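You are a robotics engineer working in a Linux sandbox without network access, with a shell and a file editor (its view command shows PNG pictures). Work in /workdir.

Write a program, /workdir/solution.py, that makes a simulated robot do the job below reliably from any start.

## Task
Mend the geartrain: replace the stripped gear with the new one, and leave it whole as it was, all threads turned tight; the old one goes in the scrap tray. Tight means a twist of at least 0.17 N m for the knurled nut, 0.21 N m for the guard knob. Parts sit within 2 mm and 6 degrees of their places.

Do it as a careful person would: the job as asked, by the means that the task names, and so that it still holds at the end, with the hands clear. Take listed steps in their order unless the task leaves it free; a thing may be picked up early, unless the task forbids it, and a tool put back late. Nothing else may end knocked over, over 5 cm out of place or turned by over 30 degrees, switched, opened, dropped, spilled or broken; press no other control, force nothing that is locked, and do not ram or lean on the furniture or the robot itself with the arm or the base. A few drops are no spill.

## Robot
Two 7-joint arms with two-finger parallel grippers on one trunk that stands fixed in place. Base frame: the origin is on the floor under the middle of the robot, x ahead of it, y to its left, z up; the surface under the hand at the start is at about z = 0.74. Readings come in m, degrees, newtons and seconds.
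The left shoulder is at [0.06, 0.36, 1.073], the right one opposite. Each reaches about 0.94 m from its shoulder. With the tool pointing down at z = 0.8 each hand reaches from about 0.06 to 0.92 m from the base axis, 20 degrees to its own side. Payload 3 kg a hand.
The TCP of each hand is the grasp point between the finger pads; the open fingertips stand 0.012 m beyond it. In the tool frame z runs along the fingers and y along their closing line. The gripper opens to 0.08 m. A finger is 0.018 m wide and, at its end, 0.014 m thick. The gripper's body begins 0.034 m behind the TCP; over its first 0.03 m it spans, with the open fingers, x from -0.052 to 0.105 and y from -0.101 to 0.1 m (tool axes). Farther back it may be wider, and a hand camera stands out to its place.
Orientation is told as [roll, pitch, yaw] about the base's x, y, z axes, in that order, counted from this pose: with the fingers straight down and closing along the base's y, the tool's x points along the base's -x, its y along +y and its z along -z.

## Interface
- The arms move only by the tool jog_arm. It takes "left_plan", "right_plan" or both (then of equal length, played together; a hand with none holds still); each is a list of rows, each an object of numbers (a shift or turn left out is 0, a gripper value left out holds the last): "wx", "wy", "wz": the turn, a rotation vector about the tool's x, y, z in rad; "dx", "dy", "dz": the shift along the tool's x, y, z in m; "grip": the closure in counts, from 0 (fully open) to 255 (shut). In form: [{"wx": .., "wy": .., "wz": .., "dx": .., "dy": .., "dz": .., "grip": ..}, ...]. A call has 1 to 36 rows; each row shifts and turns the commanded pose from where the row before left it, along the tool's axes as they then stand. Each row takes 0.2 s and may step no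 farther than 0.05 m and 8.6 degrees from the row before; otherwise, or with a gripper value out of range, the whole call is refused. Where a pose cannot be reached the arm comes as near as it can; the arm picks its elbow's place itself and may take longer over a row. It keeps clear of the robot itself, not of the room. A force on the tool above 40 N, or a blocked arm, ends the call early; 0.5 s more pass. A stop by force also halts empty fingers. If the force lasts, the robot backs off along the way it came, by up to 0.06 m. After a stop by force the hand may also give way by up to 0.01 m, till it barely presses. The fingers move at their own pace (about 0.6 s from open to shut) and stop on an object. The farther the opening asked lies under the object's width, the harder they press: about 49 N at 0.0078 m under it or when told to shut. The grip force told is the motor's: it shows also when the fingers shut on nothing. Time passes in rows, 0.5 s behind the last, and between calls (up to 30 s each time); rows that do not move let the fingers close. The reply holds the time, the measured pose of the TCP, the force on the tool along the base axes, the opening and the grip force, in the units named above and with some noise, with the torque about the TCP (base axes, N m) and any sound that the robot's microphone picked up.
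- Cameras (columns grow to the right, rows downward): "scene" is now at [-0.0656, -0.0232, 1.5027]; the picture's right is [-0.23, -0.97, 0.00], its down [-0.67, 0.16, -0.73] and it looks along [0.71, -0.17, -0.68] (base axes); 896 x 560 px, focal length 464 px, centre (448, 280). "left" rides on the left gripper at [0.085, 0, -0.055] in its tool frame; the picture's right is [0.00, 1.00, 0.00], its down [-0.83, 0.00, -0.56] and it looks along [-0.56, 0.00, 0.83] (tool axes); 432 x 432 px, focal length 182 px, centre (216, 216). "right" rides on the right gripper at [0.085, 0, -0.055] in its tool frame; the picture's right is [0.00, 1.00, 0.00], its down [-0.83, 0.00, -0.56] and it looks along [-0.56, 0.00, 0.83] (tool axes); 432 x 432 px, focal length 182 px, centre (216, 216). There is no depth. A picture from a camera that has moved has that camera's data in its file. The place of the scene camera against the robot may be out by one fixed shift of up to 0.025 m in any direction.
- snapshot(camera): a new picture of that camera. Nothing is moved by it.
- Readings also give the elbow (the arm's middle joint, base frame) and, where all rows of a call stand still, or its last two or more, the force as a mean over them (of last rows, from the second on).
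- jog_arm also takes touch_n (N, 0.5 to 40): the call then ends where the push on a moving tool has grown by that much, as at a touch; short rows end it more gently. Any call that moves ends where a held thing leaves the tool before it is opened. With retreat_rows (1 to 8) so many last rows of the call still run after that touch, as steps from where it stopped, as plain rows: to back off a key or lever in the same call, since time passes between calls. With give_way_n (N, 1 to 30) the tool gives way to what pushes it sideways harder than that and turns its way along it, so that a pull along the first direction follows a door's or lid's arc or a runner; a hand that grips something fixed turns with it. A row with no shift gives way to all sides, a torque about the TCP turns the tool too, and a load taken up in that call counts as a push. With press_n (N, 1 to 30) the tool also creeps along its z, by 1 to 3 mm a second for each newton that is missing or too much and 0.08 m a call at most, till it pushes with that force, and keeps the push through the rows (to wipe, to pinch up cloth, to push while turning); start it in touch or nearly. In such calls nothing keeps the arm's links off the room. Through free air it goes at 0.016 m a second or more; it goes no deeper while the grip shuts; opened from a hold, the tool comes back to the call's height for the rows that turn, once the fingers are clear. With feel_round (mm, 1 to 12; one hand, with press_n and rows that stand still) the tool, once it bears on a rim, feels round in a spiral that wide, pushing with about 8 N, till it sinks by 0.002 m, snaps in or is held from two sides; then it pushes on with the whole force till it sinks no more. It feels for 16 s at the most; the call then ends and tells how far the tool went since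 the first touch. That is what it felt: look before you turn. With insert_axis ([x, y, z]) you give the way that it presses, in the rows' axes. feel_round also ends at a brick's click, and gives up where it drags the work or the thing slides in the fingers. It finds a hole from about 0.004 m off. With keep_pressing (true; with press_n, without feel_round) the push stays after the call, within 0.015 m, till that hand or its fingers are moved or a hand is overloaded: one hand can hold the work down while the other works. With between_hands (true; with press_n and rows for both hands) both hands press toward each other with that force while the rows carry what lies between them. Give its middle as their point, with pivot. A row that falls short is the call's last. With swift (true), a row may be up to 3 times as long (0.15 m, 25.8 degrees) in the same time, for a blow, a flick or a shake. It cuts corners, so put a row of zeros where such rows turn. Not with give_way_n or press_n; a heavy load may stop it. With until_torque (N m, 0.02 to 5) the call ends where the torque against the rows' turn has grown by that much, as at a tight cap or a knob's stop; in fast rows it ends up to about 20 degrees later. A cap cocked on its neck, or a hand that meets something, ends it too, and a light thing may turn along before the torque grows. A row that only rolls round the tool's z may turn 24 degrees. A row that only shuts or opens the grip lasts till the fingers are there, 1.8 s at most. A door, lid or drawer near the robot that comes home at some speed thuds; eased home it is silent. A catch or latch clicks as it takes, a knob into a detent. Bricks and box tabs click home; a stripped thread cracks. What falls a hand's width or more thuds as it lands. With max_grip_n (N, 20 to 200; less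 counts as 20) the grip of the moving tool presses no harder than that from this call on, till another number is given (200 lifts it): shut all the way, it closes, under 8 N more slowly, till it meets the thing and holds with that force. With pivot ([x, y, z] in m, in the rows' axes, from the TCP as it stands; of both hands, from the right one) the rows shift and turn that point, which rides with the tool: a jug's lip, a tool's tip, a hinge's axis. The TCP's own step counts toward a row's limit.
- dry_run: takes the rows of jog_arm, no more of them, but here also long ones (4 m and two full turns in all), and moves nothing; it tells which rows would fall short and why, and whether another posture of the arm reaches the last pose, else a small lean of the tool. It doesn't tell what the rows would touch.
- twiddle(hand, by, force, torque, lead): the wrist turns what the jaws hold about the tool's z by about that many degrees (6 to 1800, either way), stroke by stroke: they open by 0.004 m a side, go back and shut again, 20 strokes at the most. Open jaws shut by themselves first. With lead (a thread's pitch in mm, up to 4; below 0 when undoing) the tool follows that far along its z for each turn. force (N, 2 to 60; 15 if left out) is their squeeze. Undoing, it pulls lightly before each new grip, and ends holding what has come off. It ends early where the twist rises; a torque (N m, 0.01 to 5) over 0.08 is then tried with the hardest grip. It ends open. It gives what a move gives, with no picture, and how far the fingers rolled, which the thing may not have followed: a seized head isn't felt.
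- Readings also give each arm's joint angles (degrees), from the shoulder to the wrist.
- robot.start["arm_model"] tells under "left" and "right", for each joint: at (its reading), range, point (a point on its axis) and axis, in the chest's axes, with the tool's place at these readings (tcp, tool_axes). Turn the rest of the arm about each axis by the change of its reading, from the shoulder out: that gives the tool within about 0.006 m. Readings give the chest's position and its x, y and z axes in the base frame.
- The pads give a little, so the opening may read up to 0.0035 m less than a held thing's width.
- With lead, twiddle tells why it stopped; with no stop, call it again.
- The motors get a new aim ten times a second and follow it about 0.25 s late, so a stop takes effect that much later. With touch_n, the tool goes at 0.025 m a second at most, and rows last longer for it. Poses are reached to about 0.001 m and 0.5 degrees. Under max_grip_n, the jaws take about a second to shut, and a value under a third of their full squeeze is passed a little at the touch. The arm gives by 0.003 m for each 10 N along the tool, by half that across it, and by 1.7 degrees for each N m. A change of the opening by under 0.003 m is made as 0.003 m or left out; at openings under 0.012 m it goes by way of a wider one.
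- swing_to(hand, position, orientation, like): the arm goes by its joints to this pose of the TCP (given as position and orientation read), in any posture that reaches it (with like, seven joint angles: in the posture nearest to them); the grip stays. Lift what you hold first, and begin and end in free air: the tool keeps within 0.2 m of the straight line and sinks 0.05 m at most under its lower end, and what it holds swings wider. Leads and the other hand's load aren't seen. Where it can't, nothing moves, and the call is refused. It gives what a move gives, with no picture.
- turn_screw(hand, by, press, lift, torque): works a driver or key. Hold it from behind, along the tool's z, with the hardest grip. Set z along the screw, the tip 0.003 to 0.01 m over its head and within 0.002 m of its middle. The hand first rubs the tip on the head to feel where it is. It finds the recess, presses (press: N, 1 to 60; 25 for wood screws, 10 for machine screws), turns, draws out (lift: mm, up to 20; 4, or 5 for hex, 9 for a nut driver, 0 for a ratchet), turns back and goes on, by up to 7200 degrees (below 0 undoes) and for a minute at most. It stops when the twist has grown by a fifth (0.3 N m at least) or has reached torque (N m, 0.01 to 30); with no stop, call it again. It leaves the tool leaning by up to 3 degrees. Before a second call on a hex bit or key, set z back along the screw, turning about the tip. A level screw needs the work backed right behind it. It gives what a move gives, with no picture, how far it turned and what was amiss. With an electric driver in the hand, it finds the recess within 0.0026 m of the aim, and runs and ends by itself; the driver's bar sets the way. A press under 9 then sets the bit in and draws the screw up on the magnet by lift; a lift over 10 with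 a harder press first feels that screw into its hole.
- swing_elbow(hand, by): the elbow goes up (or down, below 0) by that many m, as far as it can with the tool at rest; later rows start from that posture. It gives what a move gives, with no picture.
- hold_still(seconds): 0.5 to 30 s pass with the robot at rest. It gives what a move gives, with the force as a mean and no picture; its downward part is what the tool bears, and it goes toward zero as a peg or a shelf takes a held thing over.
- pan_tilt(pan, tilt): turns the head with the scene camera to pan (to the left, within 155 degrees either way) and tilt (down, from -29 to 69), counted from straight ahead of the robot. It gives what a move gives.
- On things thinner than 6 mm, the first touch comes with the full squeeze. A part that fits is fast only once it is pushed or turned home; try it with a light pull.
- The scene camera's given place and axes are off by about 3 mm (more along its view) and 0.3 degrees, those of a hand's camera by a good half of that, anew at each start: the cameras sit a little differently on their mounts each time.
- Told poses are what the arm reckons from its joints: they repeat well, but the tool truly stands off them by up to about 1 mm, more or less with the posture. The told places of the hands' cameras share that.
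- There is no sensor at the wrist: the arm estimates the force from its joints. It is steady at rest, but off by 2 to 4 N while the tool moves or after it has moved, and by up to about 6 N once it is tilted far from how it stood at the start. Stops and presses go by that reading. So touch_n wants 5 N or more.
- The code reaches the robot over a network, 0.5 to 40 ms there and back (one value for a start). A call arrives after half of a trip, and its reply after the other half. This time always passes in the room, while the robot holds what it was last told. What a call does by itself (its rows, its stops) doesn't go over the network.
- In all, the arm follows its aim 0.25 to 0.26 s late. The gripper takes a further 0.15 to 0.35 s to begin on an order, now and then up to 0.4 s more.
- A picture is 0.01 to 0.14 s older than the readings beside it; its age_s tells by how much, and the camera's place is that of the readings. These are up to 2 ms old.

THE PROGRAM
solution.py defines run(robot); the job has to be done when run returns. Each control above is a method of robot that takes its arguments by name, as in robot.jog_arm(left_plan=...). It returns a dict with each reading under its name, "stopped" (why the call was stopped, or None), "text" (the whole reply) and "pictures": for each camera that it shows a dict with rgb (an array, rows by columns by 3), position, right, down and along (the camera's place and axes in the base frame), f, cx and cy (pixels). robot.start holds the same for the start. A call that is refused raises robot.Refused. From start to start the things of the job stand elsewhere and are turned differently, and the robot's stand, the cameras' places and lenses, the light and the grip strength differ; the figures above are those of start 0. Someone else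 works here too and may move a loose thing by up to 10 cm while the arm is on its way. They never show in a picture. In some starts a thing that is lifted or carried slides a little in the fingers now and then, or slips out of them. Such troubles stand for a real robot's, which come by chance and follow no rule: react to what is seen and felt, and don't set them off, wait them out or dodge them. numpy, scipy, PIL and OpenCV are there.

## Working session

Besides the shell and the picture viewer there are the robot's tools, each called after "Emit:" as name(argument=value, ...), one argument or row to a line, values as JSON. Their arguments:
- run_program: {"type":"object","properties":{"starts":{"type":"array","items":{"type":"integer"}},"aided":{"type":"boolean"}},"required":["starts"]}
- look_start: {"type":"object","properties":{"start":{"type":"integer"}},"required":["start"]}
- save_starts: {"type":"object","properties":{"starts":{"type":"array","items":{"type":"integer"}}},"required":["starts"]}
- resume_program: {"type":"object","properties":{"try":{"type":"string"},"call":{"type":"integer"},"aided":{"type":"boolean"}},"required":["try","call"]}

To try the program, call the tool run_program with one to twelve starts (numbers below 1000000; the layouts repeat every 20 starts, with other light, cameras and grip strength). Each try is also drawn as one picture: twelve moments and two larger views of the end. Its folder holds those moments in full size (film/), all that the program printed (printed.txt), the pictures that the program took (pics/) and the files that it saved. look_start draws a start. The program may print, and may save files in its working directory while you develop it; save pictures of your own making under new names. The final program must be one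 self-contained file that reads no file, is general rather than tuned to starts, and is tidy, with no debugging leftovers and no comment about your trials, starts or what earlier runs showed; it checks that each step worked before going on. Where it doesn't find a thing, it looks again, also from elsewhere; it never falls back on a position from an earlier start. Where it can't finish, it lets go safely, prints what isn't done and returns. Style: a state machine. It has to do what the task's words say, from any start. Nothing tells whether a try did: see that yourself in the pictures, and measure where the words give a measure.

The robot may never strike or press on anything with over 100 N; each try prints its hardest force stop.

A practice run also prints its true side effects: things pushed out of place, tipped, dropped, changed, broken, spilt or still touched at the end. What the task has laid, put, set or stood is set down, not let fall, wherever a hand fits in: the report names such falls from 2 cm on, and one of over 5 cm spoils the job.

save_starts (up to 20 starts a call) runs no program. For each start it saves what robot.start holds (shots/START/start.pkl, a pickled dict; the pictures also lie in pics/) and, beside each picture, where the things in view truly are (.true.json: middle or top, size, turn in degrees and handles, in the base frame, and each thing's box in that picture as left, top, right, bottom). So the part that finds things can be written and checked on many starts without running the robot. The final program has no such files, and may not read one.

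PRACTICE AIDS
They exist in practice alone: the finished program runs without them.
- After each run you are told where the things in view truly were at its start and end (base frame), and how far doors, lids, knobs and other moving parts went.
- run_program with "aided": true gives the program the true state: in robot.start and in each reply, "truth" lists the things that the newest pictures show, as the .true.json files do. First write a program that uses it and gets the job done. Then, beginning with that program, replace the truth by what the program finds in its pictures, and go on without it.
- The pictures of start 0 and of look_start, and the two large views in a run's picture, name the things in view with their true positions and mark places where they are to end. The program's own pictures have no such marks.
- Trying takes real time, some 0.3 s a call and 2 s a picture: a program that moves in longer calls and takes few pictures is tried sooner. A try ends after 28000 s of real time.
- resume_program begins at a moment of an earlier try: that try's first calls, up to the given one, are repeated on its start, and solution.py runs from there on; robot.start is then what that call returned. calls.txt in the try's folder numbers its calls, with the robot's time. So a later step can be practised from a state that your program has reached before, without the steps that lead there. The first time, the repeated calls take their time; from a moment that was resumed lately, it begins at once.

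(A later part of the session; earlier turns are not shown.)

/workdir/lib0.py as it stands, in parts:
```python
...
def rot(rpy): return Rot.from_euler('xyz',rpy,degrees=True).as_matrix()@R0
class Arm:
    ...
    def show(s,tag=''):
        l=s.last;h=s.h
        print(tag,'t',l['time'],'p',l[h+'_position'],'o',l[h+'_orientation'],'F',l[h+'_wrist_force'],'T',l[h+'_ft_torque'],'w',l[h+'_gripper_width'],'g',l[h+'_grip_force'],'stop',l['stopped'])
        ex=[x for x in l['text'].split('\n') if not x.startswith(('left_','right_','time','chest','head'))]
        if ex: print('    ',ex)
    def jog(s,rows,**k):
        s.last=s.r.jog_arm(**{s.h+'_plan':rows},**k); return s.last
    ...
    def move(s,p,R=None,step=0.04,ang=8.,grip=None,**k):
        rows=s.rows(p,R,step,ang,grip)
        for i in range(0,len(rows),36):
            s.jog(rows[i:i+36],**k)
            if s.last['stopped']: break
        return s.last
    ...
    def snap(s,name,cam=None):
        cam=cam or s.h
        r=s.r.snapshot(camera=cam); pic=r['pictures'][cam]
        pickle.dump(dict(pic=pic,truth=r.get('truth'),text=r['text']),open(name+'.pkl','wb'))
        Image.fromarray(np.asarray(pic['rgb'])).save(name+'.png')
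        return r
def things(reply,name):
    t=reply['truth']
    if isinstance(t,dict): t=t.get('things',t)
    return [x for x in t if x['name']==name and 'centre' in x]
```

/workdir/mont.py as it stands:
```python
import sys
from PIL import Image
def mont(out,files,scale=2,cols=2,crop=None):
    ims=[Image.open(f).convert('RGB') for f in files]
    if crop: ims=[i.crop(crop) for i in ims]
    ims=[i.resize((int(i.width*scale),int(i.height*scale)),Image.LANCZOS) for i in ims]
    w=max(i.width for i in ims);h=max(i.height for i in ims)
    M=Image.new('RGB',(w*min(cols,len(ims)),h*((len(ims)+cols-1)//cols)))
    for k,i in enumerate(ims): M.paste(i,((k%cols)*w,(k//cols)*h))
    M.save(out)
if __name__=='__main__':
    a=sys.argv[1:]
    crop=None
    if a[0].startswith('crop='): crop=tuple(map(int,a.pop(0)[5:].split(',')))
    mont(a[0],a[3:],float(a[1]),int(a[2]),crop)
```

```bash
cd /workdir/runs/003_start0 && head -30 printed.txt | cut -c1-250; ls -la --time-style=full-iso . pics | head -50; python3 ../../mont.py crop=116,180,316,380 ../../view/a.png 3 3 k0.png k1.png k6.png
```

```text
 t 1.8 p [0.6643, -0.325, 0.8748] o [-0.1, 0.1, 0.0] F [0.6, -1.3, 1.7] T [0.25, -0.02, 0.03] w 0.049 g 0.1 stop None
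     ["right joints allow a turn about the tool's z of: [150.0, -250.0]"]
 t 3.1 p [0.6659, -0.3265, 0.835] o [0.0, 0.0, 0.0] F [1.2, -0.6, -0.7] T [-0.06, 0.11, -0.06] w 0.049 g 0.0 stop None
     ["right joints allow a turn about the tool's z of: [150.0, -250.0]"]
time: 3.1
left_position: [0.6729, 0.1158, 1.1035]
left_orientation: [0.0, 0.0, 0.0]
left_wrist_force: [-1.1, -0.2, -0.7]
left_ft_torque: [-0.02, -0.13, 0.04]
left_gripper_width: 0.08
left_grip_force: 0.0
left_joint angles: [19.6, 18.9, 2.5, 88.3, -0.8, 72.8, 22.2]
left_elbow: [0.2289, 0.2961, 1.3451]
right_position: [0.6659, -0.3265, 0.835]
right_orientation: [0.0, 0.0, 0.0]
right_wrist_force: [1.2, -0.6, -0.7]
right_ft_torque: [-0.06, 0.11, -0.06]
right_gripper_width: 0.049
right_grip_force: 0.0
right_joint angles: [0.2, 29.8, 2.9, 114.7, -2.5, 35.6, 4.9]
right_elbow: [0.288, -0.3552, 1.306]
right joints allow a turn about the tool's z of: [150.0, -250.0]
chest position: [0.0, 0.0002, 1.073]
chest axes: [[1.0, 0.0, 0.0], [0.0, 1.0, 0.0], [0.0, 0.0, 1.0]]
head pan, tilt: [-13.2, 43.1]
tw t 29.0 p [0.6649, -0.3261, 0.836] o [0.1, -0.1, -179.9] F [0.7, -1.0, -2.6] T [0.16, 0.27, -0.01] w 0.0453 g 0.0 stop None
     ['fingers rolled: -360.0', 'strokes: 3']
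time: 29.0
left_position: [0.6728, 0.1158, 1.1035]
left_orientation: [0.0, 0.0, 0.0]
.:
total 6404
drwxr-xr-x 4 agent agent    4096 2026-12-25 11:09:29.136169024 +0000 .
drwxr-xr-x 4 agent agent    4096 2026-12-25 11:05:19.588158498 +0000 ..
-rw-r--r-- 1 agent agent     271 1970-01-01 00:00:00.000000000 +0000 calls.txt
drwxr-xr-x 2 agent agent    4096 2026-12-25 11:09:29.128169023 +0000 film
-rw-r--r-- 1 agent agent 1201380 1970-01-01 00:00:00.000000000 +0000 film.png
-rw-r--r-- 1 agent agent  562434 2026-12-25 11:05:23.050585785 +0000 k0.pkl
-rw-r--r-- 1 agent agent  195320 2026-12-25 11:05:23.136158648 +0000 k0.png
-rw-r--r-- 1 agent agent  562434 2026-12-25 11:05:49.522568840 +0000 k1.pkl
-rw-r--r-- 1 agent agent  194398 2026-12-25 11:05:49.608159764 +0000 k1.png
-rw-r--r-- 1 agent agent  562434 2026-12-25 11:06:24.452701773 +0000 k2.pkl
-rw-r--r-- 1 agent agent  192860 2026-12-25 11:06:24.536161237 +0000 k2.png
-rw-r--r-- 1 agent agent  562434 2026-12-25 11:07:06.066388768 +0000 k3.pkl
-rw-r--r-- 1 agent agent  192336 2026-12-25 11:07:06.152162993 +0000 k3.png
-rw-r--r-- 1 agent agent  562434 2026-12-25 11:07:47.311911559 +0000 k4.pkl
-rw-r--r-- 1 agent agent  195314 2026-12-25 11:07:47.396164732 +0000 k4.png
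-rw-r--r-- 1 agent agent  562434 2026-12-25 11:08:23.249194893 +0000 k5.pkl
-rw-r--r-- 1 agent agent  196376 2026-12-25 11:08:23.328166248 +0000 k5.png
-rw-r--r-- 1 agent agent  562434 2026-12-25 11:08:57.442503270 +0000 k6.pkl
-rw-r--r-- 1 agent agent  191251 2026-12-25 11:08:57.528167690 +0000 k6.png
drwxr-xr-x 2 agent agent    4096 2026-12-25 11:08:57.435319445 +0000 pics
-rw-r--r-- 1 agent agent    4093 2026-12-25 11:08:57.528167690 +0000 printed.txt
-rw-r--r-- 1 agent agent    3191 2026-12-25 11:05:19.592665512 +0000 solution.py

pics:
total 2716
drwxr-xr-x 2 agent agent   4096 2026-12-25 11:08:57.435319445 +0000 .
drwxr-xr-x 4 agent agent   4096 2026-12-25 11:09:29.136169024 +0000 ..
-rw-r--r-- 1 agent agent    196 1970-01-01 00:00:00.000000000 +0000 000_left.json
-rw-r--r-- 1 agent agent 238697 1970-01-01 00:00:00.000000000 +0000 000_left.png
-rw-r--r-- 1 agent agent    197 1970-01-01 00:00:00.000000000 +0000 000_right.json
-rw-r--r-- 1 agent agent 215294 1970-01-01 00:00:00.000000000 +0000 000_right.png
-rw-r--r-- 1 agent agent    201 1970-01-01 00:00:00.000000000 +0000 000_scene.json
-rw-r--r-- 1 agent agent 807322 1970-01-01 00:00:00.000000000 +0000 000_scene.png
-rw-r--r-- 1 agent agent    197 1970-01-01 00:00:00.000000000 +0000 003_right.json
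-rw-r--r-- 1 agent agent 207846 1970-01-01 00:00:00.000000000 +0000 003_right.png
-rw-r--r-- 1 agent agent    199 1970-01-01 00:00:00.000000000 +0000 006_right.json
-rw-r--r-- 1 agent agent 207108 1970-01-01 00:00:00.000000000 +0000 006_right.png
-rw-r--r-- 1 agent agent    201 1970-01-01 00:00:00.000000000 +0000 009_right.json
-rw-r--r-- 1 agent agent 205741 1970-01-01 00:00:00.000000000 +0000 009_right.png
-rw-r--r-- 1 agent agent    199 1970-01-01 00:00:00.000000000 +0000 012_right.json
-rw-r--r-- 1 agent agent 205173 1970-01-01 00:00:00.000000000 +0000 012_right.png
-rw-r--r-- 1 agent agent    203 1970-01-01 00:00:00.000000000 +0000 015_right.json
-rw-r--r-- 1 agent agent 208345 1970-01-01 00:00:00.000000000 +0000 015_right.png
-rw-r--r-- 1 agent agent    201 1970-01-01 00:00:00.000000000 +0000 018_right.json
-rw-r--r-- 1 agent agent 209404 1970-01-01 00:00:00.000000000 +0000 018_right.png
-rw-r--r-- 1 agent agent    204 1970-01-01 00:00:00.000000000 +0000 021_right.json
-rw-r--r-- 1 agent agent 204588 1970-01-01 00:00:00.000000000 +0000 021_right.png
```

View /workdir/view/a.png

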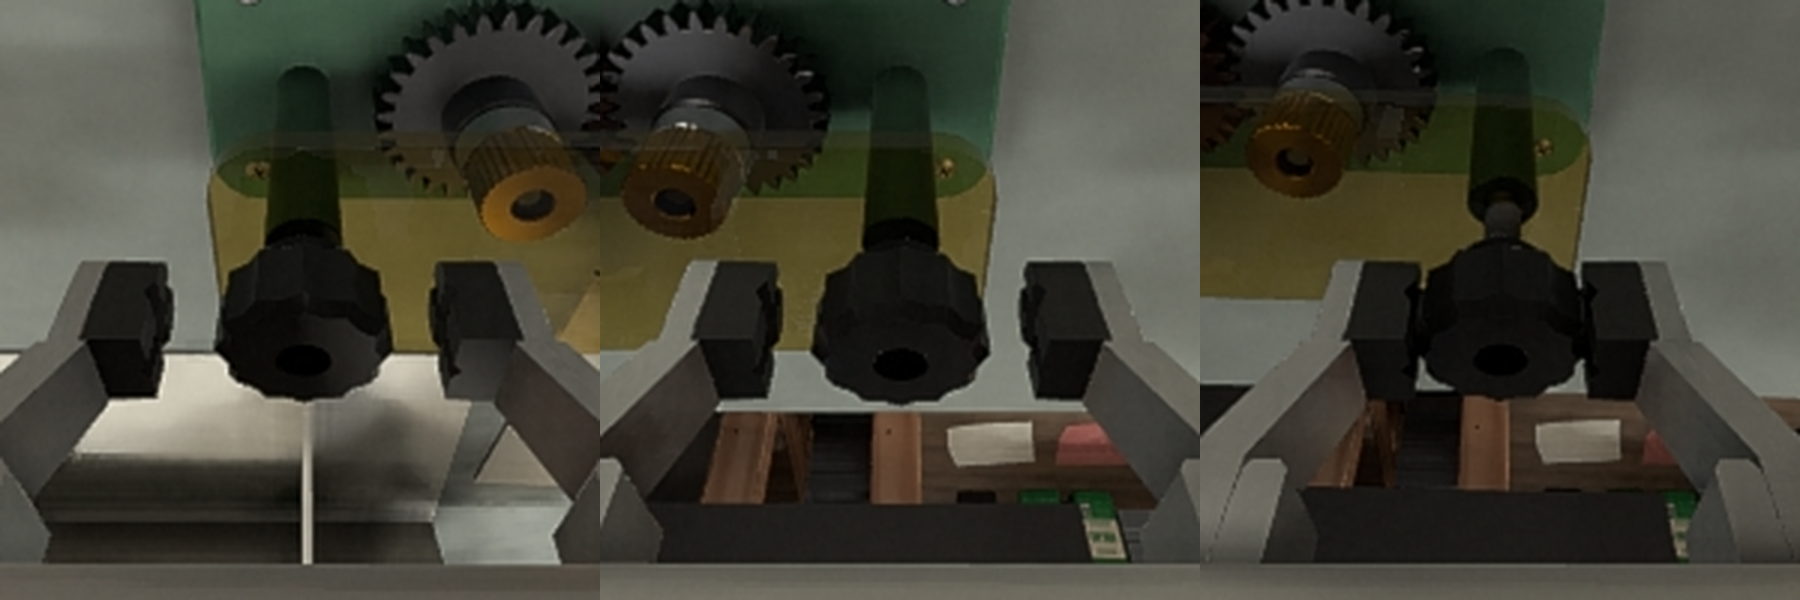

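```bash
cd /workdir && cat > ex3.py <<'EOF'
import time,os
def wall():
    open('t.tmp','w').write('x'); return os.stat('t.tmp').st_mtime
def run(robot):
    A=Arm(robot,'right'); t0=wall(); print('wall',t0,time.time())
    k=np.array(min([t['centre'] for t in things(robot.start,'guard knob')],key=lambda c:-c[1])); k[2]=0.835
    print(k)
    A.move(k+[0,0,0.04],rot([0,0,0]),grip=100); A.show('arrive'); print(wall()-t0)
    A.jog([{}]); A.show('zero'); print(wall()-t0)
    A.last=robot.hold_still(seconds=1); A.show('hold'); print(wall()-t0)
    A.jog([{}]); A.show('zero')
    for i in range(2):
        A.jog([{'dx':0.0003}]); A.show('dx.3')
    for i in range(2):
        A.jog([{'dy':0.0003}]); A.show('dy.3')
    for i in range(2):
        A.move(k+[0,0,0.04],rot([0,0,0])); A.show('corr')
    print(wall()-t0); A.snap('s0'); print('snap',wall()-t0)
    A.jog([{'wz':np.radians(20)}]*4); A.show('roll'); print(A.last['right_joint angles'],wall()-t0)
    A.jog([{}]); A.show('zero')
    A.move(k+[0,0,0.04],rot([0,0,-80])); A.show('corr')
    A.jog([{'dz':0.01}]*4); A.show('down')
    for i in range(3):
        A.jog([{'grip':255}]); A.show('shut'); print(wall()-t0)
        A.jog([{'wz':-np.radians(20),'dz':-0.00125*20/360}]*15); A.show('undo'); print(A.last['right_joint angles'],wall()-t0)
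        A.jog([{'grip':120}]); A.show('open')
        A.jog([{'wz':np.radians(23.077)}]*13); A.show('back'); print(A.last['right_joint angles'],wall()-t0)
    r=A.snap('s1')
    print([ (t['centre'],t['yaw'],t['tilt']) for t in things(r,'guard knob')])
    print('wall',wall())
EOF
cat lib0.py ex3.py > solution.py
```

```text
(no output)
```

Emit:
run_program(
  starts=[13,0],
  aided=true,
)

```text
start 13: the program ran to its end; ended at 43 s after 28 calls; force stops 0; side effects: none; picture: runs/004_start13/film.png
truly, at the start (base frame, m): small gear middle [0.715, 0.024, 0.771], turned -90.0 degrees; new gear middle [0.752, -0.217, 0.751], turned 116.0 degrees; thrust collar middle [0.715, -0.022, 0.786], turned -90.0 degrees; large gear middle [0.715, -0.076, 0.771], turned -90.0 degrees; thrust collar middle [0.715, -0.076, 0.786], turned -90.0 degrees; gear guard middle [0.715, -0.03, 0.828], turned -90.0 degrees; knurled nut middle [0.715, 0.024, 0.797], turned -90.0 degrees; knurled nut middle [0.715, -0.022, 0.797], turned -90.0 degrees; knurled nut middle [0.715, -0.076, 0.797], turned -90.0 degrees; guard knob middle [0.715, 0.066, 0.829], turned -90.0 degrees; guard knob middle [0.715, -0.126, 0.829], turned -90.0 degrees; stripped gear middle [0.715, -0.022, 0.771], turned -90.0 degrees; scrap tray top [0.71, 0.163, 0.744], turned 24.0 degrees; scrap tray middle [0.71, 0.163, 0.754], turned 24.0 degrees; gear leaflet middle [0.941, 0.205, 0.873], turned -85.0 degrees
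truly, at the end (base frame, m): small gear middle [0.715, 0.024, 0.771], turned -90.0 degrees; thrust collar middle [0.715, 0.024, 0.786], turned -90.0 degrees; new gear middle [0.752, -0.217, 0.751], turned 116.0 degrees; thrust collar middle [0.715, -0.022, 0.786], turned -90.0 degrees; large gear middle [0.715, -0.076, 0.771], turned -90.0 degrees; thrust collar middle [0.715, -0.076, 0.786], turned -90.0 degrees; gear guard middle [0.715, -0.03, 0.828], turned -90.0 degrees; knurled nut middle [0.715, 0.024, 0.797], turned -90.0 degrees; knurled nut middle [0.715, -0.022, 0.797], turned -90.0 degrees; knurled nut middle [0.715, -0.076, 0.797], turned -90.0 degrees; guard knob middle [0.715, 0.066, 0.833], turned 92.0 degrees; guard knob middle [0.715, -0.126, 0.829], turned -90.0 degrees; stripped gear middle [0.715, -0.022, 0.771], turned -90.0 degrees; scrap tray top [0.71, 0.163, 0.744], turned 24.0 degrees; scrap tray middle [0.71, 0.163, 0.754], turned 24.0 degrees; gear leaflet middle [0.941, 0.205, 0.873], turned -85.0 degrees
11.6, 69.4, 42.1, 54.9, -42.7, 68.4, -172.7] 24.092365741729736
open t 20.2 p [0.7167, 0.0659, 0.8356] o [0.2, 0.1, -139.4] F [0.2, -1.0, -2.6] T [0.21, 0.02, 0.01] w 0.0419 g 0.0 stop None
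     ["right joints allow a turn about the tool's z of: [310.0, -40.0]"]
back t 23.3 p [0.7148, 0.066, 0.8365] o [-0.1, -0.3, -80.5] F [2.1, -0.6, -2.7] T [0.18, 0.12, 0.03] w 0.0419 g 0.0 stop None
     ["right joints allow a turn about the tool's z of: [10.0, -340.0]"]
[33.6, 61.2, -0.9, 57.0, 0.7, 62.0, 113.3] 29.010987043380737
shut t 24.9 p [0.7155, 0.0665, 0.8369] o [0.1, 0.2, -80.2] F [3.6, 2.1, -1.5] T [-0.07, -0.06, 0.04] w 0.0289 g 37.3 stop None
     ["right joints allow a turn about the tool's z of: [10.0, -340.0]"]
30.788111448287964
undo t 28.6 p [0.717, 0.0663, 0.8377] o [0.1, 0.1, -139.7] F [8.3, 1.6, -4.5] T [0.11, 0.02, 0.16] w 0.0289 g 37.4 stop None
     ["right joints allow a turn about the tool's z of: [310.0, -40.0]"]
[12.3, 68.7, 40.4, 54.9, -40.7, 68.1, -173.2] 38.6096465587616
open t 30.1 p [0.7169, 0.0663, 0.8377] o [0.2, 0.1, -139.5] F [2.3, -0.6, -2.8] T [0.26, 0.19, 0.18] w 0.0419 g 0.0 stop None
     ["right joints allow a turn about the tool's z of: [310.0, -40.0]"]
back t 33.2 p [0.715, 0.0668, 0.8385] o [-0.2, -0.1, -80.6] F [1.7, -1.1, -2.7] T [0.27, -0.01, 0.31] w 0.0419 g 0.0 stop None
     ["right joints allow a turn about the tool's z of: [10.0, -340.0]"]
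[34.6, 61.3, -2.6, 56.7, 2.6, 62.3, 112.6] 44.21203970909119
shut t 34.8 p [0.7155, 0.0658, 0.8379] o [-0.1, -0.1, -80.2] F [1.9, -1.2, -2.0] T [0.17, -0.28, 0.07] w 0.0291 g 36.8 stop None
     ["right joints allow a turn about the tool's z of: [10.0, -340.0]"]
46.7940719127655
undo t 38.3 p [0.7162, 0.0655, 0.8388] o [0.2, -0.1, -139.6] F [3.7, -1.8, -1.2] T [0.09, 0.12, 0.21] w 0.0291 g 36.8 stop None
     ["right joints allow a turn about the tool's z of: [310.0, -40.0]"]
[12.4, 68.5, 40.2, 54.9, -40.4, 68.4, -173.3] 53.00753951072693
open t 39.5 p [0.715, 0.067, 0.8397] o [0.2, -0.1, -140.1] F [1.6, -0.7, -2.1] T [0.09, 0.13, 0.17] w 0.0421 g 0.1 stop None
     ["right joints allow a turn about the tool's z of: [310.0, -40.0]"]
back t 42.6 p [0.7152, 0.066, 0.8402] o [-0.3, 0.2, -80.5] F [1.3, -0.2, -1.3] T [0.15, 0.01, 0.15] w 0.0421 g 0.1 stop None
     ["right joints allow a turn about the tool's z of: [10.0, -340.0]"]
[34.7, 60.9, -2.9, 57.1, 3.2, 62.2, 112.3] 57.61708211898804
[([0.715, 0.066, 0.833], 92.0, 0), ([0.715, -0.126, 0.829], -90.0, 0)]
wall 1798197149.4124045

start 0: the program ran to its end; ended at 42 s after 28 calls; force stops 0; side effects: none; picture: runs/004_start0/film.png
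truly, at the start (base frame, m): small gear middle [0.665, -0.176, 0.771], turned -90.0 degrees; thrust collar middle [0.665, -0.176, 0.786], turned -90.0 degrees; new gear middle [0.634, -0.514, 0.751], turned -119.0 degrees; thrust collar middle [0.665, -0.222, 0.786], turned -90.0 degrees; large gear middle [0.665, -0.276, 0.771], turned -90.0 degrees; thrust collar middle [0.665, -0.276, 0.786], turned -90.0 degrees; gear guard middle [0.665, -0.23, 0.828], turned -90.0 degrees; knurled nut middle [0.665, -0.176, 0.797], turned -90.0 degrees; knurled nut middle [0.665, -0.222, 0.797], turned -90.0 degrees; knurled nut middle [0.665, -0.276, 0.797], turned -90.0 degrees; guard knob middle [0.665, -0.134, 0.829], turned -90.0 degrees; guard knob middle [0.665, -0.326, 0.829], turned -90.0 degrees; stripped gear middle [0.665, -0.222, 0.771], turned -90.0 degrees; scrap tray top [0.67, 0.03, 0.744], turned -90.0 degrees; gear leaflet middle [0.874, -0.005, 0.873], turned -95.0 degrees; scrap tray middle [0.67, 0.03, 0.754], turned -90.0 degrees
truly, at the end (base frame, m): small gear middle [0.665, -0.176, 0.771], turned -90.0 degrees; thrust collar middle [0.665, -0.176, 0.786], turned -90.0 degrees; new gear middle [0.634, -0.514, 0.751], turned -119.0 degrees; thrust collar middle [0.665, -0.222, 0.786], turned -90.0 degrees; large gear middle [0.665, -0.276, 0.771], turned -90.0 degrees; thrust collar middle [0.665, -0.276, 0.786], turned -90.0 degrees; gear guard middle [0.665, -0.23, 0.828], turned -90.0 degrees; knurled nut middle [0.665, -0.176, 0.797], turned -90.0 degrees; knurled nut middle [0.665, -0.222, 0.797], turned -90.0 degrees; knurled nut middle [0.665, -0.276, 0.797], turned -90.0 degrees; guard knob middle [0.665, -0.134, 0.833], turned 91.0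 degrees; guard knob middle [0.665, -0.326, 0.829], turned -90.0 degrees; stripped gear middle [0.665, -0.222, 0.771], turned -90.0 degrees; scrap tray top [0.67, 0.03, 0.744], turned -90.0 degrees; scrap tray middle [0.67, 0.03, 0.754], turned -90.0 degrees; gear leaflet middle [0.874, -0.005, 0.873], turned -95.0 degrees
 102.4, -45.4, 50.4, -172.9] 25.74578309059143
open t 20.2 p [0.6652, -0.134, 0.836] o [0.1, 0.1, -139.9] F [-0.5, 0.5, -1.4] T [-0.08, 0.15, -0.16] w 0.0428 g 0.1 stop None
     ["right joints allow a turn about the tool's z of: [350.0, -40.0]"]
back t 23.3 p [0.6652, -0.1346, 0.8365] o [0.1, 0.0, -80.4] F [0.3, 0.2, -1.5] T [-0.21, 0.06, -0.09] w 0.0428 g 0.1 stop None
     ["right joints allow a turn about the tool's z of: [50.0, -340.0]"]
[26.3, 35.0, -6.3, 105.3, 5.6, 39.8, 97.3] 29.715006351470947
shut t 24.9 p [0.6649, -0.1342, 0.8365] o [0.1, 0.1, -80.1] F [0.3, 0.3, -0.9] T [-0.37, 0.23, -0.02] w 0.0285 g 49.1 stop None
     ["right joints allow a turn about the tool's z of: [50.0, -340.0]"]
32.071547985076904
undo t 28.5 p [0.6652, -0.134, 0.8374] o [0.0, 0.3, -139.8] F [0.9, -0.7, -1.0] T [-0.06, 0.18, -0.04] w 0.0285 g 48.9 stop None
     ["right joints allow a turn about the tool's z of: [350.0, -40.0]"]
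[-22.1, 48.2, 48.0, 102.7, -45.8, 50.4, -172.6] 40.072612047195435
open t 29.6 p [0.6652, -0.1339, 0.8374] o [0.1, 0.3, -139.8] F [1.2, -1.1, -1.1] T [0.0, 0.13, -0.06] w 0.0425 g 0.0 stop None
     ["right joints allow a turn about the tool's z of: [350.0, -40.0]"]
back t 32.9 p [0.6652, -0.1339, 0.8378] o [0.0, 0.2, -80.2] F [1.6, -1.4, -1.5] T [0.0, 0.16, 0.05] w 0.0425 g 0.0 stop None
     ["right joints allow a turn about the tool's z of: [50.0, -340.0]"]
[25.4, 34.8, -5.3, 105.2, 4.9, 40.1, 97.5] 44.838703870773315
shut t 34.5 p [0.6651, -0.1339, 0.8377] o [0.0, 0.2, -80.2] F [2.4, -0.6, -1.9] T [-0.12, 0.25, 0.05] w 0.0288 g 49.4 stop None
     ["right joints allow a turn about the tool's z of: [50.0, -340.0]"]
48.07417297363281
undo t 38.0 p [0.665, -0.1339, 0.8387] o [-0.1, 0.2, -139.8] F [0.7, -1.1, -1.8] T [0.02, 0.22, -0.03] w 0.0288 g 48.9 stop None
     ["right joints allow a turn about the tool's z of: [350.0, -40.0]"]
[-21.8, 47.8, 47.7, 102.7, -45.1, 50.4, -173.1] 54.61293053627014
open t 39.1 p [0.665, -0.1339, 0.8388] o [0.0, 0.2, -139.9] F [1.2, -1.2, -1.5] T [0.03, 0.18, -0.06] w 0.0418 g 0.1 stop None
     ["right joints allow a turn about the tool's z of: [350.0, -40.0]"]
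back t 42.3 p [0.6653, -0.135, 0.8389] o [0.0, 0.4, -80.4] F [1.6, -1.1, -1.6] T [-0.01, 0.3, 0.18] w 0.0418 g 0.0 stop None
     ["right joints allow a turn about the tool's z of: [50.0, -340.0]"]
[24.3, 34.6, -4.2, 105.4, 4.2, 40.1, 98.0] 58.735480308532715
[([0.665, -0.134, 0.833], 91.0, 0), ([0.665, -0.326, 0.829], -90.0, 0)]
wall 1798197147.018401
```

```bash
cd /workdir; for d in runs/004* runs/005*; do grep -v "joints allow" $d/printed.txt | cut -c1-200; done
```

```text
wall 1798197087.3376524 1798197087.337691
[ 0.665 -0.134  0.835]
arrive t 2.4 p [0.6657, -0.1331, 0.8747] o [-0.2, 0.1, 0.0] F [1.7, 0.2, -1.3] T [-0.01, 0.21, 0.05] w 0.049 g 0.0 stop None
2.11578369140625
zero t 3.1 p [0.6654, -0.1338, 0.8745] o [0.0, 0.0, 0.0] F [2.4, 0.1, -1.5] T [0.04, 0.28, 0.06] w 0.049 g 0.1 stop None
2.879635810852051
hold t 4.6 p [0.6654, -0.1338, 0.8746] o [0.0, 0.0, 0.0] F [2.5, 0.1, -1.7] T [0.03, 0.29, 0.06] w 0.049 g 0.0 stop None
4.172249794006348
zero t 5.3 p [0.6654, -0.1338, 0.8746] o [0.0, 0.0, 0.0] F [2.6, 0.0, -1.7] T [0.05, 0.3, 0.06] w 0.049 g 0.0 stop None
dx.3 t 6.0 p [0.6654, -0.1337, 0.8746] o [0.0, 0.0, 0.0] F [2.5, 0.0, -1.7] T [0.05, 0.28, 0.07] w 0.049 g 0.2 stop None
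dx.3 t 6.8 p [0.6642, -0.1335, 0.8742] o [0.0, 0.0, 0.0] F [2.7, 0.4, -1.1] T [0.04, 0.29, 0.06] w 0.049 g 0.1 stop None
dy.3 t 7.5 p [0.6643, -0.1335, 0.8742] o [0.0, 0.0, 0.0] F [2.6, 0.5, -1.3] T [0.03, 0.28, 0.07] w 0.049 g 0.1 stop None
dy.3 t 8.2 p [0.6648, -0.1324, 0.8745] o [0.0, 0.0, 0.0] F [2.4, -0.1, -2.0] T [0.08, 0.25, 0.05] w 0.049 g 0.1 stop None
corr t 8.9 p [0.6651, -0.135, 0.8754] o [0.0, 0.0, 0.0] F [1.4, -1.2, -2.7] T [0.26, 0.18, 0.1] w 0.049 g 0.1 stop None
corr t 9.7 p [0.6641, -0.1335, 0.8745] o [0.0, 0.0, 0.0] F [2.2, -1.1, -1.2] T [0.24, 0.19, 0.13] w 0.049 g 0.1 stop None
9.879919290542603
snap 10.728760719299316
roll t 11.1 p [0.6647, -0.1331, 0.8751] o [-0.1, -0.1, -80.5] F [2.8, -0.2, -0.9] T [0.14, 0.22, -0.03] w 0.049 g 0.0 stop None
[26.0, 31.0, -5.9, 105.3, 4.3, 44.1, 98.4] 12.247236251831055
zero t 11.8 p [0.6646, -0.1334, 0.875] o [-0.1, -0.1, -80.0] F [2.9, 0.0, -1.0] T [0.15, 0.21, -0.06] w 0.049 g 0.1 stop None
corr t 12.6 p [0.6646, -0.1334, 0.875] o [-0.1, -0.1, -80.0] F [2.8, 0.0, -1.1] T [0.15, 0.2, -0.05] w 0.049 g 0.0 stop None
down t 13.9 p [0.6649, -0.1339, 0.8345] o [-0.1, -0.1, -80.0] F [0.5, -0.5, -1.9] T [-0.15, 0.02, 0.11] w 0.049 g 0.0 stop None
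shut t 15.5 p [0.6647, -0.1336, 0.8347] o [0.0, 0.2, -80.0] F [1.5, 2.9, -2.5] T [-0.32, 0.01, 0.17] w 0.0288 g 49.1 stop None
18.015730619430542
undo t 19.1 p [0.6652, -0.1341, 0.836] o [0.1, 0.1, -139.8] F [-0.5, 0.8, -1.7] T [-0.08, 0.19, -0.13] w 0.0288 g 49.3 stop None
[-21.5, 48.1, 47.4, 102.4, -45.4, 50.4, -172.9] 25.74578309059143
open t 20.2 p [0.6652, -0.134, 0.836] o [0.1, 0.1, -139.9] F [-0.5, 0.5, -1.4] T [-0.08, 0.15, -0.16] w 0.0428 g 0.1 stop None
back t 23.3 p [0.6652, -0.1346, 0.8365] o [0.1, 0.0, -80.4] F [0.3, 0.2, -1.5] T [-0.21, 0.06, -0.09] w 0.0428 g 0.1 stop None
[26.3, 35.0, -6.3, 105.3, 5.6, 39.8, 97.3] 29.715006351470947
shut t 24.9 p [0.6649, -0.1342, 0.8365] o [0.1, 0.1, -80.1] F [0.3, 0.3, -0.9] T [-0.37, 0.23, -0.02] w 0.0285 g 49.1 stop None
32.071547985076904
undo t 28.5 p [0.6652, -0.134, 0.8374] o [0.0, 0.3, -139.8] F [0.9, -0.7, -1.0] T [-0.06, 0.18, -0.04] w 0.0285 g 48.9 stop None
[-22.1, 48.2, 48.0, 102.7, -45.8, 50.4, -172.6] 40.072612047195435
open t 29.6 p [0.6652, -0.1339, 0.8374] o [0.1, 0.3, -139.8] F [1.2, -1.1, -1.1] T [0.0, 0.13, -0.06] w 0.0425 g 0.0 stop None
back t 32.9 p [0.6652, -0.1339, 0.8378] o [0.0, 0.2, -80.2] F [1.6, -1.4, -1.5] T [0.0, 0.16, 0.05] w 0.0425 g 0.0 stop None
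[25.4, 34.8, -5.3, 105.2, 4.9, 40.1, 97.5] 44.838703870773315
shut t 34.5 p [0.6651, -0.1339, 0.8377] o [0.0, 0.2, -80.2] F [2.4, -0.6, -1.9] T [-0.12, 0.25, 0.05] w 0.0288 g 49.4 stop None
48.07417297363281
undo t 38.0 p [0.665, -0.1339, 0.8387] o [-0.1, 0.2, -139.8] F [0.7, -1.1, -1.8] T [0.02, 0.22, -0.03] w 0.0288 g 48.9 stop None
[-21.8, 47.8, 47.7, 102.7, -45.1, 50.4, -173.1] 54.61293053627014
open t 39.1 p [0.665, -0.1339, 0.8388] o [0.0, 0.2, -139.9] F [1.2, -1.2, -1.5] T [0.03, 0.18, -0.06] w 0.0418 g 0.1 stop None
back t 42.3 p [0.6653, -0.135, 0.8389] o [0.0, 0.4, -80.4] F [1.6, -1.1, -1.6] T [-0.01, 0.3, 0.18] w 0.0418 g 0.0 stop None
[24.3, 34.6, -4.2, 105.4, 4.2, 40.1, 98.0] 58.735480308532715
[([0.665, -0.134, 0.833], 91.0, 0), ([0.665, -0.326, 0.829], -90.0, 0)]
wall 1798197147.018401
wall 1798197090.7913713 1798197090.7914104
[0.715 0.066 0.835]
arrive t 2.7 p [0.7151, 0.0655, 0.8754] o [-0.1, 0.1, -0.1] F [2.8, 0.3, -1.4] T [0.02, 0.1, 0.11] w 0.0489 g 0.1 stop None
2.6816775798797607
zero t 3.5 p [0.715, 0.0661, 0.8742] o [0.0, -0.1, 0.0] F [1.6, 1.5, -1.0] T [-0.06, 0.05, 0.06] w 0.0489 g 0.2 stop None
3.3090507984161377
hold t 5.0 p [0.7149, 0.0661, 0.8743] o [0.0, -0.1, 0.0] F [1.6, 1.6, -1.0] T [-0.06, 0.05, 0.06] w 0.0489 g 0.1 stop None
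4.601562738418579
zero t 5.7 p [0.7149, 0.0661, 0.8743] o [0.0, -0.1, 0.0] F [1.6, 1.5, -1.0] T [-0.06, 0.04, 0.06] w 0.0489 g 0.0 stop None
dx.3 t 6.4 p [0.7149, 0.0661, 0.8743] o [0.0, -0.1, 0.0] F [1.6, 1.6, -1.0] T [-0.05, 0.05, 0.06] w 0.0489 g 0.0 stop None
dx.3 t 7.1 p [0.7139, 0.066, 0.8741] o [0.0, -0.1, 0.0] F [1.5, 1.6, -1.2] T [-0.01, -0.13, 0.04] w 0.0489 g 0.1 stop None
dy.3 t 7.8 p [0.714, 0.066, 0.8744] o [0.0, -0.1, 0.0] F [1.5, 1.6, -1.2] T [0.0, -0.12, 0.06] w 0.0489 g 0.2 stop None
dy.3 t 8.5 p [0.714, 0.0671, 0.8744] o [0.0, -0.1, 0.0] F [1.6, 0.8, -1.5] T [0.03, -0.01, 0.16] w 0.0489 g 0.0 stop None
corr t 9.2 p [0.7155, 0.0656, 0.8755] o [0.0, -0.1, 0.0] F [1.9, -0.1, 0.3] T [0.09, 0.11, 0.21] w 0.0489 g 0.0 stop None
corr t 9.9 p [0.7144, 0.0655, 0.8745] o [0.0, -0.1, 0.0] F [-0.1, -2.1, -0.8] T [0.22, -0.01, 0.08] w 0.0489 g 0.1 stop None
10.078425645828247
snap 10.929386138916016
roll t 11.3 p [0.7144, 0.0661, 0.8747] o [0.0, 0.0, -80.1] F [0.5, -0.5, -1.6] T [0.02, -0.22, 0.17] w 0.0489 g 0.1 stop None
[31.5, 57.6, 2.7, 57.9, -2.6, 64.6, 114.2] 12.399366855621338
zero t 12.1 p [0.7147, 0.0657, 0.8746] o [0.0, 0.0, -80.0] F [0.4, -0.3, -1.7] T [0.25, -0.06, 0.13] w 0.0489 g 0.2 stop None
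corr t 12.8 p [0.7146, 0.0656, 0.8746] o [-0.1, 0.0, -80.0] F [0.4, -0.2, -1.7] T [0.25, -0.04, 0.16] w 0.0489 g 0.0 stop None
down t 14.1 p [0.7146, 0.066, 0.8347] o [-0.1, -0.1, -80.0] F [1.5, -0.2, -1.1] T [-0.01, 0.03, 0.3] w 0.0489 g 0.0 stop None
shut t 15.2 p [0.7154, 0.0663, 0.8351] o [0.1, 0.0, -80.0] F [4.2, 1.7, -3.5] T [0.03, 0.09, 0.12] w 0.0289 g 36.5 stop None
17.324047565460205
undo t 18.7 p [0.7166, 0.0659, 0.8355] o [0.2, 0.1, -139.5] F [6.9, 0.4, -5.1] T [0.34, 0.17, -0.01] w 0.0289 g 36.8 stop None
[11.6, 69.4, 42.1, 54.9, -42.7, 68.4, -172.7] 24.092365741729736
open t 20.2 p [0.7167, 0.0659, 0.8356] o [0.2, 0.1, -139.4] F [0.2, -1.0, -2.6] T [0.21, 0.02, 0.01] w 0.0419 g 0.0 stop None
back t 23.3 p [0.7148, 0.066, 0.8365] o [-0.1, -0.3, -80.5] F [2.1, -0.6, -2.7] T [0.18, 0.12, 0.03] w 0.0419 g 0.0 stop None
[33.6, 61.2, -0.9, 57.0, 0.7, 62.0, 113.3] 29.010987043380737
shut t 24.9 p [0.7155, 0.0665, 0.8369] o [0.1, 0.2, -80.2] F [3.6, 2.1, -1.5] T [-0.07, -0.06, 0.04] w 0.0289 g 37.3 stop None
30.788111448287964
undo t 28.6 p [0.717, 0.0663, 0.8377] o [0.1, 0.1, -139.7] F [8.3, 1.6, -4.5] T [0.11, 0.02, 0.16] w 0.0289 g 37.4 stop None
[12.3, 68.7, 40.4, 54.9, -40.7, 68.1, -173.2] 38.6096465587616
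open t 30.1 p [0.7169, 0.0663, 0.8377] o [0.2, 0.1, -139.5] F [2.3, -0.6, -2.8] T [0.26, 0.19, 0.18] w 0.0419 g 0.0 stop None
back t 33.2 p [0.715, 0.0668, 0.8385] o [-0.2, -0.1, -80.6] F [1.7, -1.1, -2.7] T [0.27, -0.01, 0.31] w 0.0419 g 0.0 stop None
[34.6, 61.3, -2.6, 56.7, 2.6, 62.3, 112.6] 44.21203970909119
shut t 34.8 p [0.7155, 0.0658, 0.8379] o [-0.1, -0.1, -80.2] F [1.9, -1.2, -2.0] T [0.17, -0.28, 0.07] w 0.0291 g 36.8 stop None
46.7940719127655
undo t 38.3 p [0.7162, 0.0655, 0.8388] o [0.2, -0.1, -139.6] F [3.7, -1.8, -1.2] T [0.09, 0.12, 0.21] w 0.0291 g 36.8 stop None
[12.4, 68.5, 40.2, 54.9, -40.4, 68.4, -173.3] 53.00753951072693
open t 39.5 p [0.715, 0.067, 0.8397] o [0.2, -0.1, -140.1] F [1.6, -0.7, -2.1] T [0.09, 0.13, 0.17] w 0.0421 g 0.1 stop None
back t 42.6 p [0.7152, 0.066, 0.8402] o [-0.3, 0.2, -80.5] F [1.3, -0.2, -1.3] T [0.15, 0.01, 0.15] w 0.0421 g 0.1 stop None
[34.7, 60.9, -2.9, 57.1, 3.2, 62.2, 112.3] 57.61708211898804
[([0.715, 0.066, 0.833], 92.0, 0), ([0.715, -0.126, 0.829], -90.0, 0)]
wall 1798197149.4124045grep: runs/005*/printed.txt: No such file or directory
```

```bash
cd /workdir && cat > lib1.py <<'EOF'
import numpy as np, json, pickle
from scipy.spatial.transform import Rotation as Rot
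from PIL import Image
R0=np.diag([-1.,1,-1])
def rot(rpy): return Rot.from_euler('xyz',rpy,degrees=True).as_matrix()@R0
def cnt(w): return float(np.clip(255*(1-w/0.08),0,255))
class Arm:
    def __init__(s,robot,hand):
        s.r=robot; s.h=hand; s.last=robot.start; s.cp=s.p; s.yaw=s.last[hand+'_orientation'][2]; s.cR=s.R
        if s.last[hand+'_joint angles'][6]<-100 and s.yaw<0: s.yaw+=360
    @property
    def p(s): return np.array(s.last[s.h+'_position'])
    @property
    def R(s): return rot(s.last[s.h+'_orientation'])
    @property
    def F(s): return np.array(s.last[s.h+'_wrist_force'])
    @property
    def w(s): return s.last[s.h+'_gripper_width']
    def show(s,tag=''):
        l=s.last;h=s.h
        ex=[x for x in l['text'].split('\n') if not x.startswith(('left','right','time','chest','head','stopped'))]
        print(tag,'t',l['time'],'p',l[h+'_position'],'e',np.round((s.p-s.cp)*1e3,1).tolist(),'o',l[h+'_orientation'],'F',l[h+'_wrist_force'],'Tz',l[h+'_ft_torque'][2],'w',l[h+'_gripper_width'],'g',l[h+'_grip_force'],'J37',l[h+'_joint angles'][2],l[h+'_joint angles'][6],l['stopped'] or '',ex or '')
    def sync(s):
        s.cp=s.p; s.cR=s.R; y=s.last[s.h+'_orientation'][2]; s.yaw+=(y-s.yaw+180)%360-180
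    def jog(s,rows,**k):
        s.last=s.r.jog_arm(**{s.h+'_plan':rows},**k)
        for r in rows:
            s.cp=s.cp+s.cR@np.array([r.get(a,0) for a in('dx','dy','dz')])
            s.cR=s.cR@Rot.from_rotvec([r.get(a,0) for a in('wx','wy','wz')]).as_matrix()
            s.yaw-=np.degrees(r.get('wz',0))
        if s.last['stopped'] or 'press_n' in k: s.sync()
        return s.last
    def rows(s,p,yaw=None,step=0.04,ang=8.,grip=None):
        yaw=s.yaw if yaw is None else yaw
        d=np.array(p)-s.cp
        n=int(max(1,np.ceil(np.linalg.norm(d)/step),np.ceil(abs(yaw-s.yaw)/ang)))
        out=[];Ri=s.cR
        for i in range(n):
            Rn=rot([0,0,s.yaw+(yaw-s.yaw)*(i+1)/n])
            t=Ri.T@d/n; w=Rot.from_matrix(Ri.T@Rn).as_rotvec(); Ri=Rn
            row={k:float(v) for k,v in zip(('dx','dy','dz','wx','wy','wz'),[*t,*w])}
            if grip is not None: row['grip']=cnt(grip)
            out.append(row)
        return out
    def move(s,p,yaw=None,step=0.04,ang=8.,grip=None,**k):
        rows=s.rows(p,yaw,step,ang,grip)
        for i in range(0,len(rows),36):
            s.jog(rows[i:i+36],**k)
            if s.last['stopped']: break
        return s.last
    def z(s,z,**k): return s.move([s.cp[0],s.cp[1],z],**k)
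    def grip(s,w,**k): return s.jog([{'grip':cnt(w)}],**k)
    def roll(s,deg,lead=0):
        n=int(np.ceil(abs(deg)/22)); return [{'wz':float(np.radians(deg/n)),'dz':lead*deg/n/360}]*n
    def snap(s,name,cam=None,names=()):
        cam=cam or s.h
        r=s.r.snapshot(camera=cam); pic=r['pictures'][cam]
        pickle.dump(dict(pic=pic,truth=r.get('truth'),text=r['text'],p=s.p,R=s.R),open(name+'.pkl','wb'))
        Image.fromarray(np.asarray(pic['rgb'])).save(name+'.png')
        for n in names:
            t=things(r,n)
            if t:
                t=min(t,key=lambda x:np.linalg.norm(np.array(x['centre'])-s.p)); print('      TRUE',name,n,t['centre'],t['yaw'],t['tilt'],t['foot_top_z'])
        return r
def things(reply,name):
    return [x for x in reply['truth'] if x['name']==name and 'centre' in x]
def unscrew(A,xy,z,dia,tag,name,lo=-60,hi=140):
    A.move([*xy,z+0.04],lo,grip=dia+0.016); A.move([*xy,z],step=0.015); A.show('at')
    for i in range(16):
        A.jog([{'grip':255}]+A.roll(-(hi-lo),0.00125)); A.show('undo%d'%i)
        if i>=7:
            z0=A.cp[2]; F0=A.F; A.jog([{'dz':-0.0015}]*2+[{}]); A.show('  pull')
            if A.F[2]-F0[2]>-4 and A.p[2]>z0+0.002: break
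            A.jog([{'dz':0.003}])
        A.jog([{'grip':cnt(dia+0.01)}]+A.roll(hi-lo)); 
    A.snap(tag+'_off',names=[name])
    A.z(A.cp[2]+0.025,step=0.01); A.snap(tag+'_up',names=[name])
def setdown(A,xy,z,yaw,dia,tag,name,zc=0.88):
    A.z(zc); A.move([*xy,zc],yaw); A.z(z+0.008); A.z(z-0.005,step=0.002,touch_n=6); A.show('down'); A.grip(dia+0.02); A.show('open')
    A.z(z+0.03); A.snap(tag+'_down',names=[name]); A.z(zc)
EOF
cat > ex4.py <<'EOF'
def run(robot):
    A=Arm(robot,'right')
    g=np.array([0.665,-0.23])
    unscrew(A,g+[0,-0.096],0.835,0.03,'kR','guard knob')
    setdown(A,g+[-0.10,-0.15],0.755,0,0.03,'kR','guard knob')
    unscrew(A,g+[0,0.096],0.835,0.03,'kL','guard knob')
    setdown(A,g+[-0.10,0.15],0.755,0,0.03,'kL','guard knob')
    A.move([*g,0.88],90,grip=0.05); A.snap('g_above'); A.z(0.835,step=0.01); A.grip(0); A.show('guard'); A.snap('g_grip',names=['gear guard'])
    A.z(0.845,step=0.002); A.show('lift'); A.z(0.865,step=0.005); A.show('lift'); A.snap('g_up',names=['gear guard'])
    setdown(A,g+[-0.18,0],0.76,90,0.03,'g','gear guard')
    A.move([*g,0.88],0,grip=0.08); A.snap('open1')
    A.move([0.665,-0.326,0.85],0); A.snap('studR')
    A.move([0.665,-0.222,0.85],0); A.snap('nut')
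EOF
cat lib1.py ex4.py > solution.py
```

```text
(no output)
```

Emit:
run_program(
  starts=[0],
  aided=true,
)

```text
start 0: the program ran to its end; ended at 205 s after 104 calls; force stops 0; side effects: none; picture: runs/005_start0/film.png
truly, at the start (base frame, m): small gear middle [0.665, -0.176, 0.771], turned -90.0 degrees; thrust collar middle [0.665, -0.176, 0.786], turned -90.0 degrees; new gear middle [0.634, -0.514, 0.751], turned -119.0 degrees; thrust collar middle [0.665, -0.222, 0.786], turned -90.0 degrees; large gear middle [0.665, -0.276, 0.771], turned -90.0 degrees; thrust collar middle [0.665, -0.276, 0.786], turned -90.0 degrees; gear guard middle [0.665, -0.23, 0.828], turned -90.0 degrees; knurled nut middle [0.665, -0.176, 0.797], turned -90.0 degrees; knurled nut middle [0.665, -0.222, 0.797], turned -90.0 degrees; knurled nut middle [0.665, -0.276, 0.797], turned -90.0 degrees; guard knob middle [0.665, -0.134, 0.829], turned -90.0 degrees; guard knob middle [0.665, -0.326, 0.829], turned -90.0 degrees; stripped gear middle [0.665, -0.222, 0.771], turned -90.0 degrees; scrap tray top [0.67, 0.03, 0.744], turned -90.0 degrees; gear leaflet middle [0.874, -0.005, 0.873], turned -95.0 degrees; scrap tray middle [0.67, 0.03, 0.754], turned -90.0 degrees
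truly, at the end (base frame, m): small gear middle [0.665, -0.176, 0.771], turned -90.0 degrees; thrust collar middle [0.665, -0.176, 0.786], turned -90.0 degrees; new gear middle [0.634, -0.514, 0.751], turned -119.0 degrees; thrust collar middle [0.665, -0.222, 0.786], turned -90.0 degrees; large gear middle [0.665, -0.276, 0.771], turned -90.0 degrees; thrust collar middle [0.665, -0.276, 0.786], turned -90.0 degrees; gear guard middle [0.484, -0.229, 0.754], turned -90.0 degrees; knurled nut middle [0.665, -0.176, 0.797], turned -90.0 degrees; knurled nut middle [0.665, -0.222, 0.797], turned -90.0 degrees; knurled nut middle [0.665, -0.276, 0.797], turned -90.0 degrees; guard knob middle [0.564, -0.08, 0.749], turned 175.0 degrees; guard knob middle [0.566, -0.379, 0.749], turned 172.0 degrees; stripped gear middle [0.665, -0.222, 0.771], turned -90.0 degrees; scrap tray top [0.67, 0.03, 0.744], turned -90.0 degrees; scrap tray middle [0.67, 0.03, 0.754], turned -90.0 degrees; gear leaflet middle [0.874, -0.005, 0.873], turned -95.0 degrees
] Tz -0.09 w 0.0291 g 49.7 J37 45.7 -94.5  
  pull t 153.5 p [0.6654, -0.1344, 0.844] e [0.4, -0.4, -0.3] o [-0.2, 0.0, 140.2] F [7.3, 1.3, -8.8] Tz -0.11 w 0.0291 g 48.7 J37 45.8 -94.6  
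undo9 t 160.4 p [0.6652, -0.1341, 0.8445] e [0.2, -0.1, 2.6] o [0.0, 0.1, 140.3] F [4.1, -1.7, -1.9] Tz -0.11 w 0.0285 g 48.9 J37 44.9 -95.0  
  pull t 161.5 p [0.6652, -0.1341, 0.8445] e [0.2, -0.1, -0.4] o [0.0, 0.1, 140.3] F [6.2, -1.3, -5.9] Tz -0.13 w 0.0285 g 49.5 J37 44.9 -95.0  
undo10 t 168.3 p [0.6651, -0.1338, 0.8462] e [0.1, 0.2, 3.6] o [0.1, 0.1, 140.0] F [1.3, 0.5, -1.7] Tz 0.03 w 0.0288 g 49.1 J37 45.1 -94.7  
  pull t 169.4 p [0.6648, -0.1342, 0.8484] e [-0.2, -0.2, 2.8] o [0.1, 0.1, 139.9] F [1.4, -0.2, -1.3] Tz 0.04 w 0.0288 g 48.2 J37 45.3 -94.7  
      TRUE kL_off guard knob [0.665, -0.134, 0.84] -45.0 0 [0.831, 0.85]
      TRUE kL_up guard knob [0.664, -0.134, 0.865] -45.0 0 [0.856, 0.875]
down t 178.6 p [0.5642, -0.0795, 0.758] e [0.0, 0.0, 0.0] o [0.0, 0.1, 0.3] F [0.2, -0.7, -1.3] Tz -0.06 w 0.0288 g 49.5 J37 19.7 47.1 stopped in row 7 (right hand): the force on the tool changed by as much as was asked; the commanded pose now lies on the row's line, as far along as the tool got 
open t 179.7 p [0.5642, -0.0795, 0.758] e [0.0, 0.0, 0.0] o [0.0, 0.1, 0.3] F [0.0, -0.3, -1.1] Tz -0.07 w 0.0499 g 0.1 J37 19.7 47.1  
      TRUE kL_down guard knob [0.564, -0.08, 0.749] 175.0 0 [0.74, 0.759]
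guard t 187.3 p [0.6644, -0.2307, 0.8351] e [-0.6, -0.7, 0.1] o [0.1, 0.1, 89.6] F [1.1, -0.4, -1.9] Tz -0.04 w 0.0136 g 49.1 J37 35.3 -57.1  
      TRUE g_grip gear guard [0.664, -0.23, 0.829] -90.0 0 [0.815, 0.842]
lift t 189.3 p [0.6648, -0.2309, 0.8454] e [-0.2, -0.9, 0.4] o [0.1, 0.1, 89.6] F [1.0, 0.6, -2.5] Tz -0.2 w 0.0136 g 49.4 J37 36.0 -57.6  
lift t 190.7 p [0.6644, -0.2308, 0.8654] e [-0.6, -0.8, 0.4] o [0.1, 0.1, 89.6] F [0.6, -1.6, -3.0] Tz 0.17 w 0.0136 g 49.0 J37 37.4 -58.6  
      TRUE g_up gear guard [0.664, -0.23, 0.859] -90.0 0 [0.845, 0.873]
down t 196.1 p [0.4844, -0.2293, 0.76] e [0.0, 0.0, 0.0] o [0.1, 0.0, 89.6] F [1.4, -0.1, -0.1] Tz -0.09 w 0.0136 g 48.7 J37 26.9 -39.0 stopped in row 7 (right hand): the force on the tool changed by as much as was asked; the commanded pose now lies on the row's line, as far along as the tool got 
open t 197.3 p [0.4842, -0.2302, 0.7601] e [-0.2, -0.9, 0.1] o [0.1, 0.0, 89.6] F [1.6, -0.1, -0.1] Tz -0.09 w 0.0496 g 0.0 J37 26.9 -39.0  
      TRUE g_down gear guard [0.484, -0.229, 0.754] -90.0 0 [0.74, 0.767]
```

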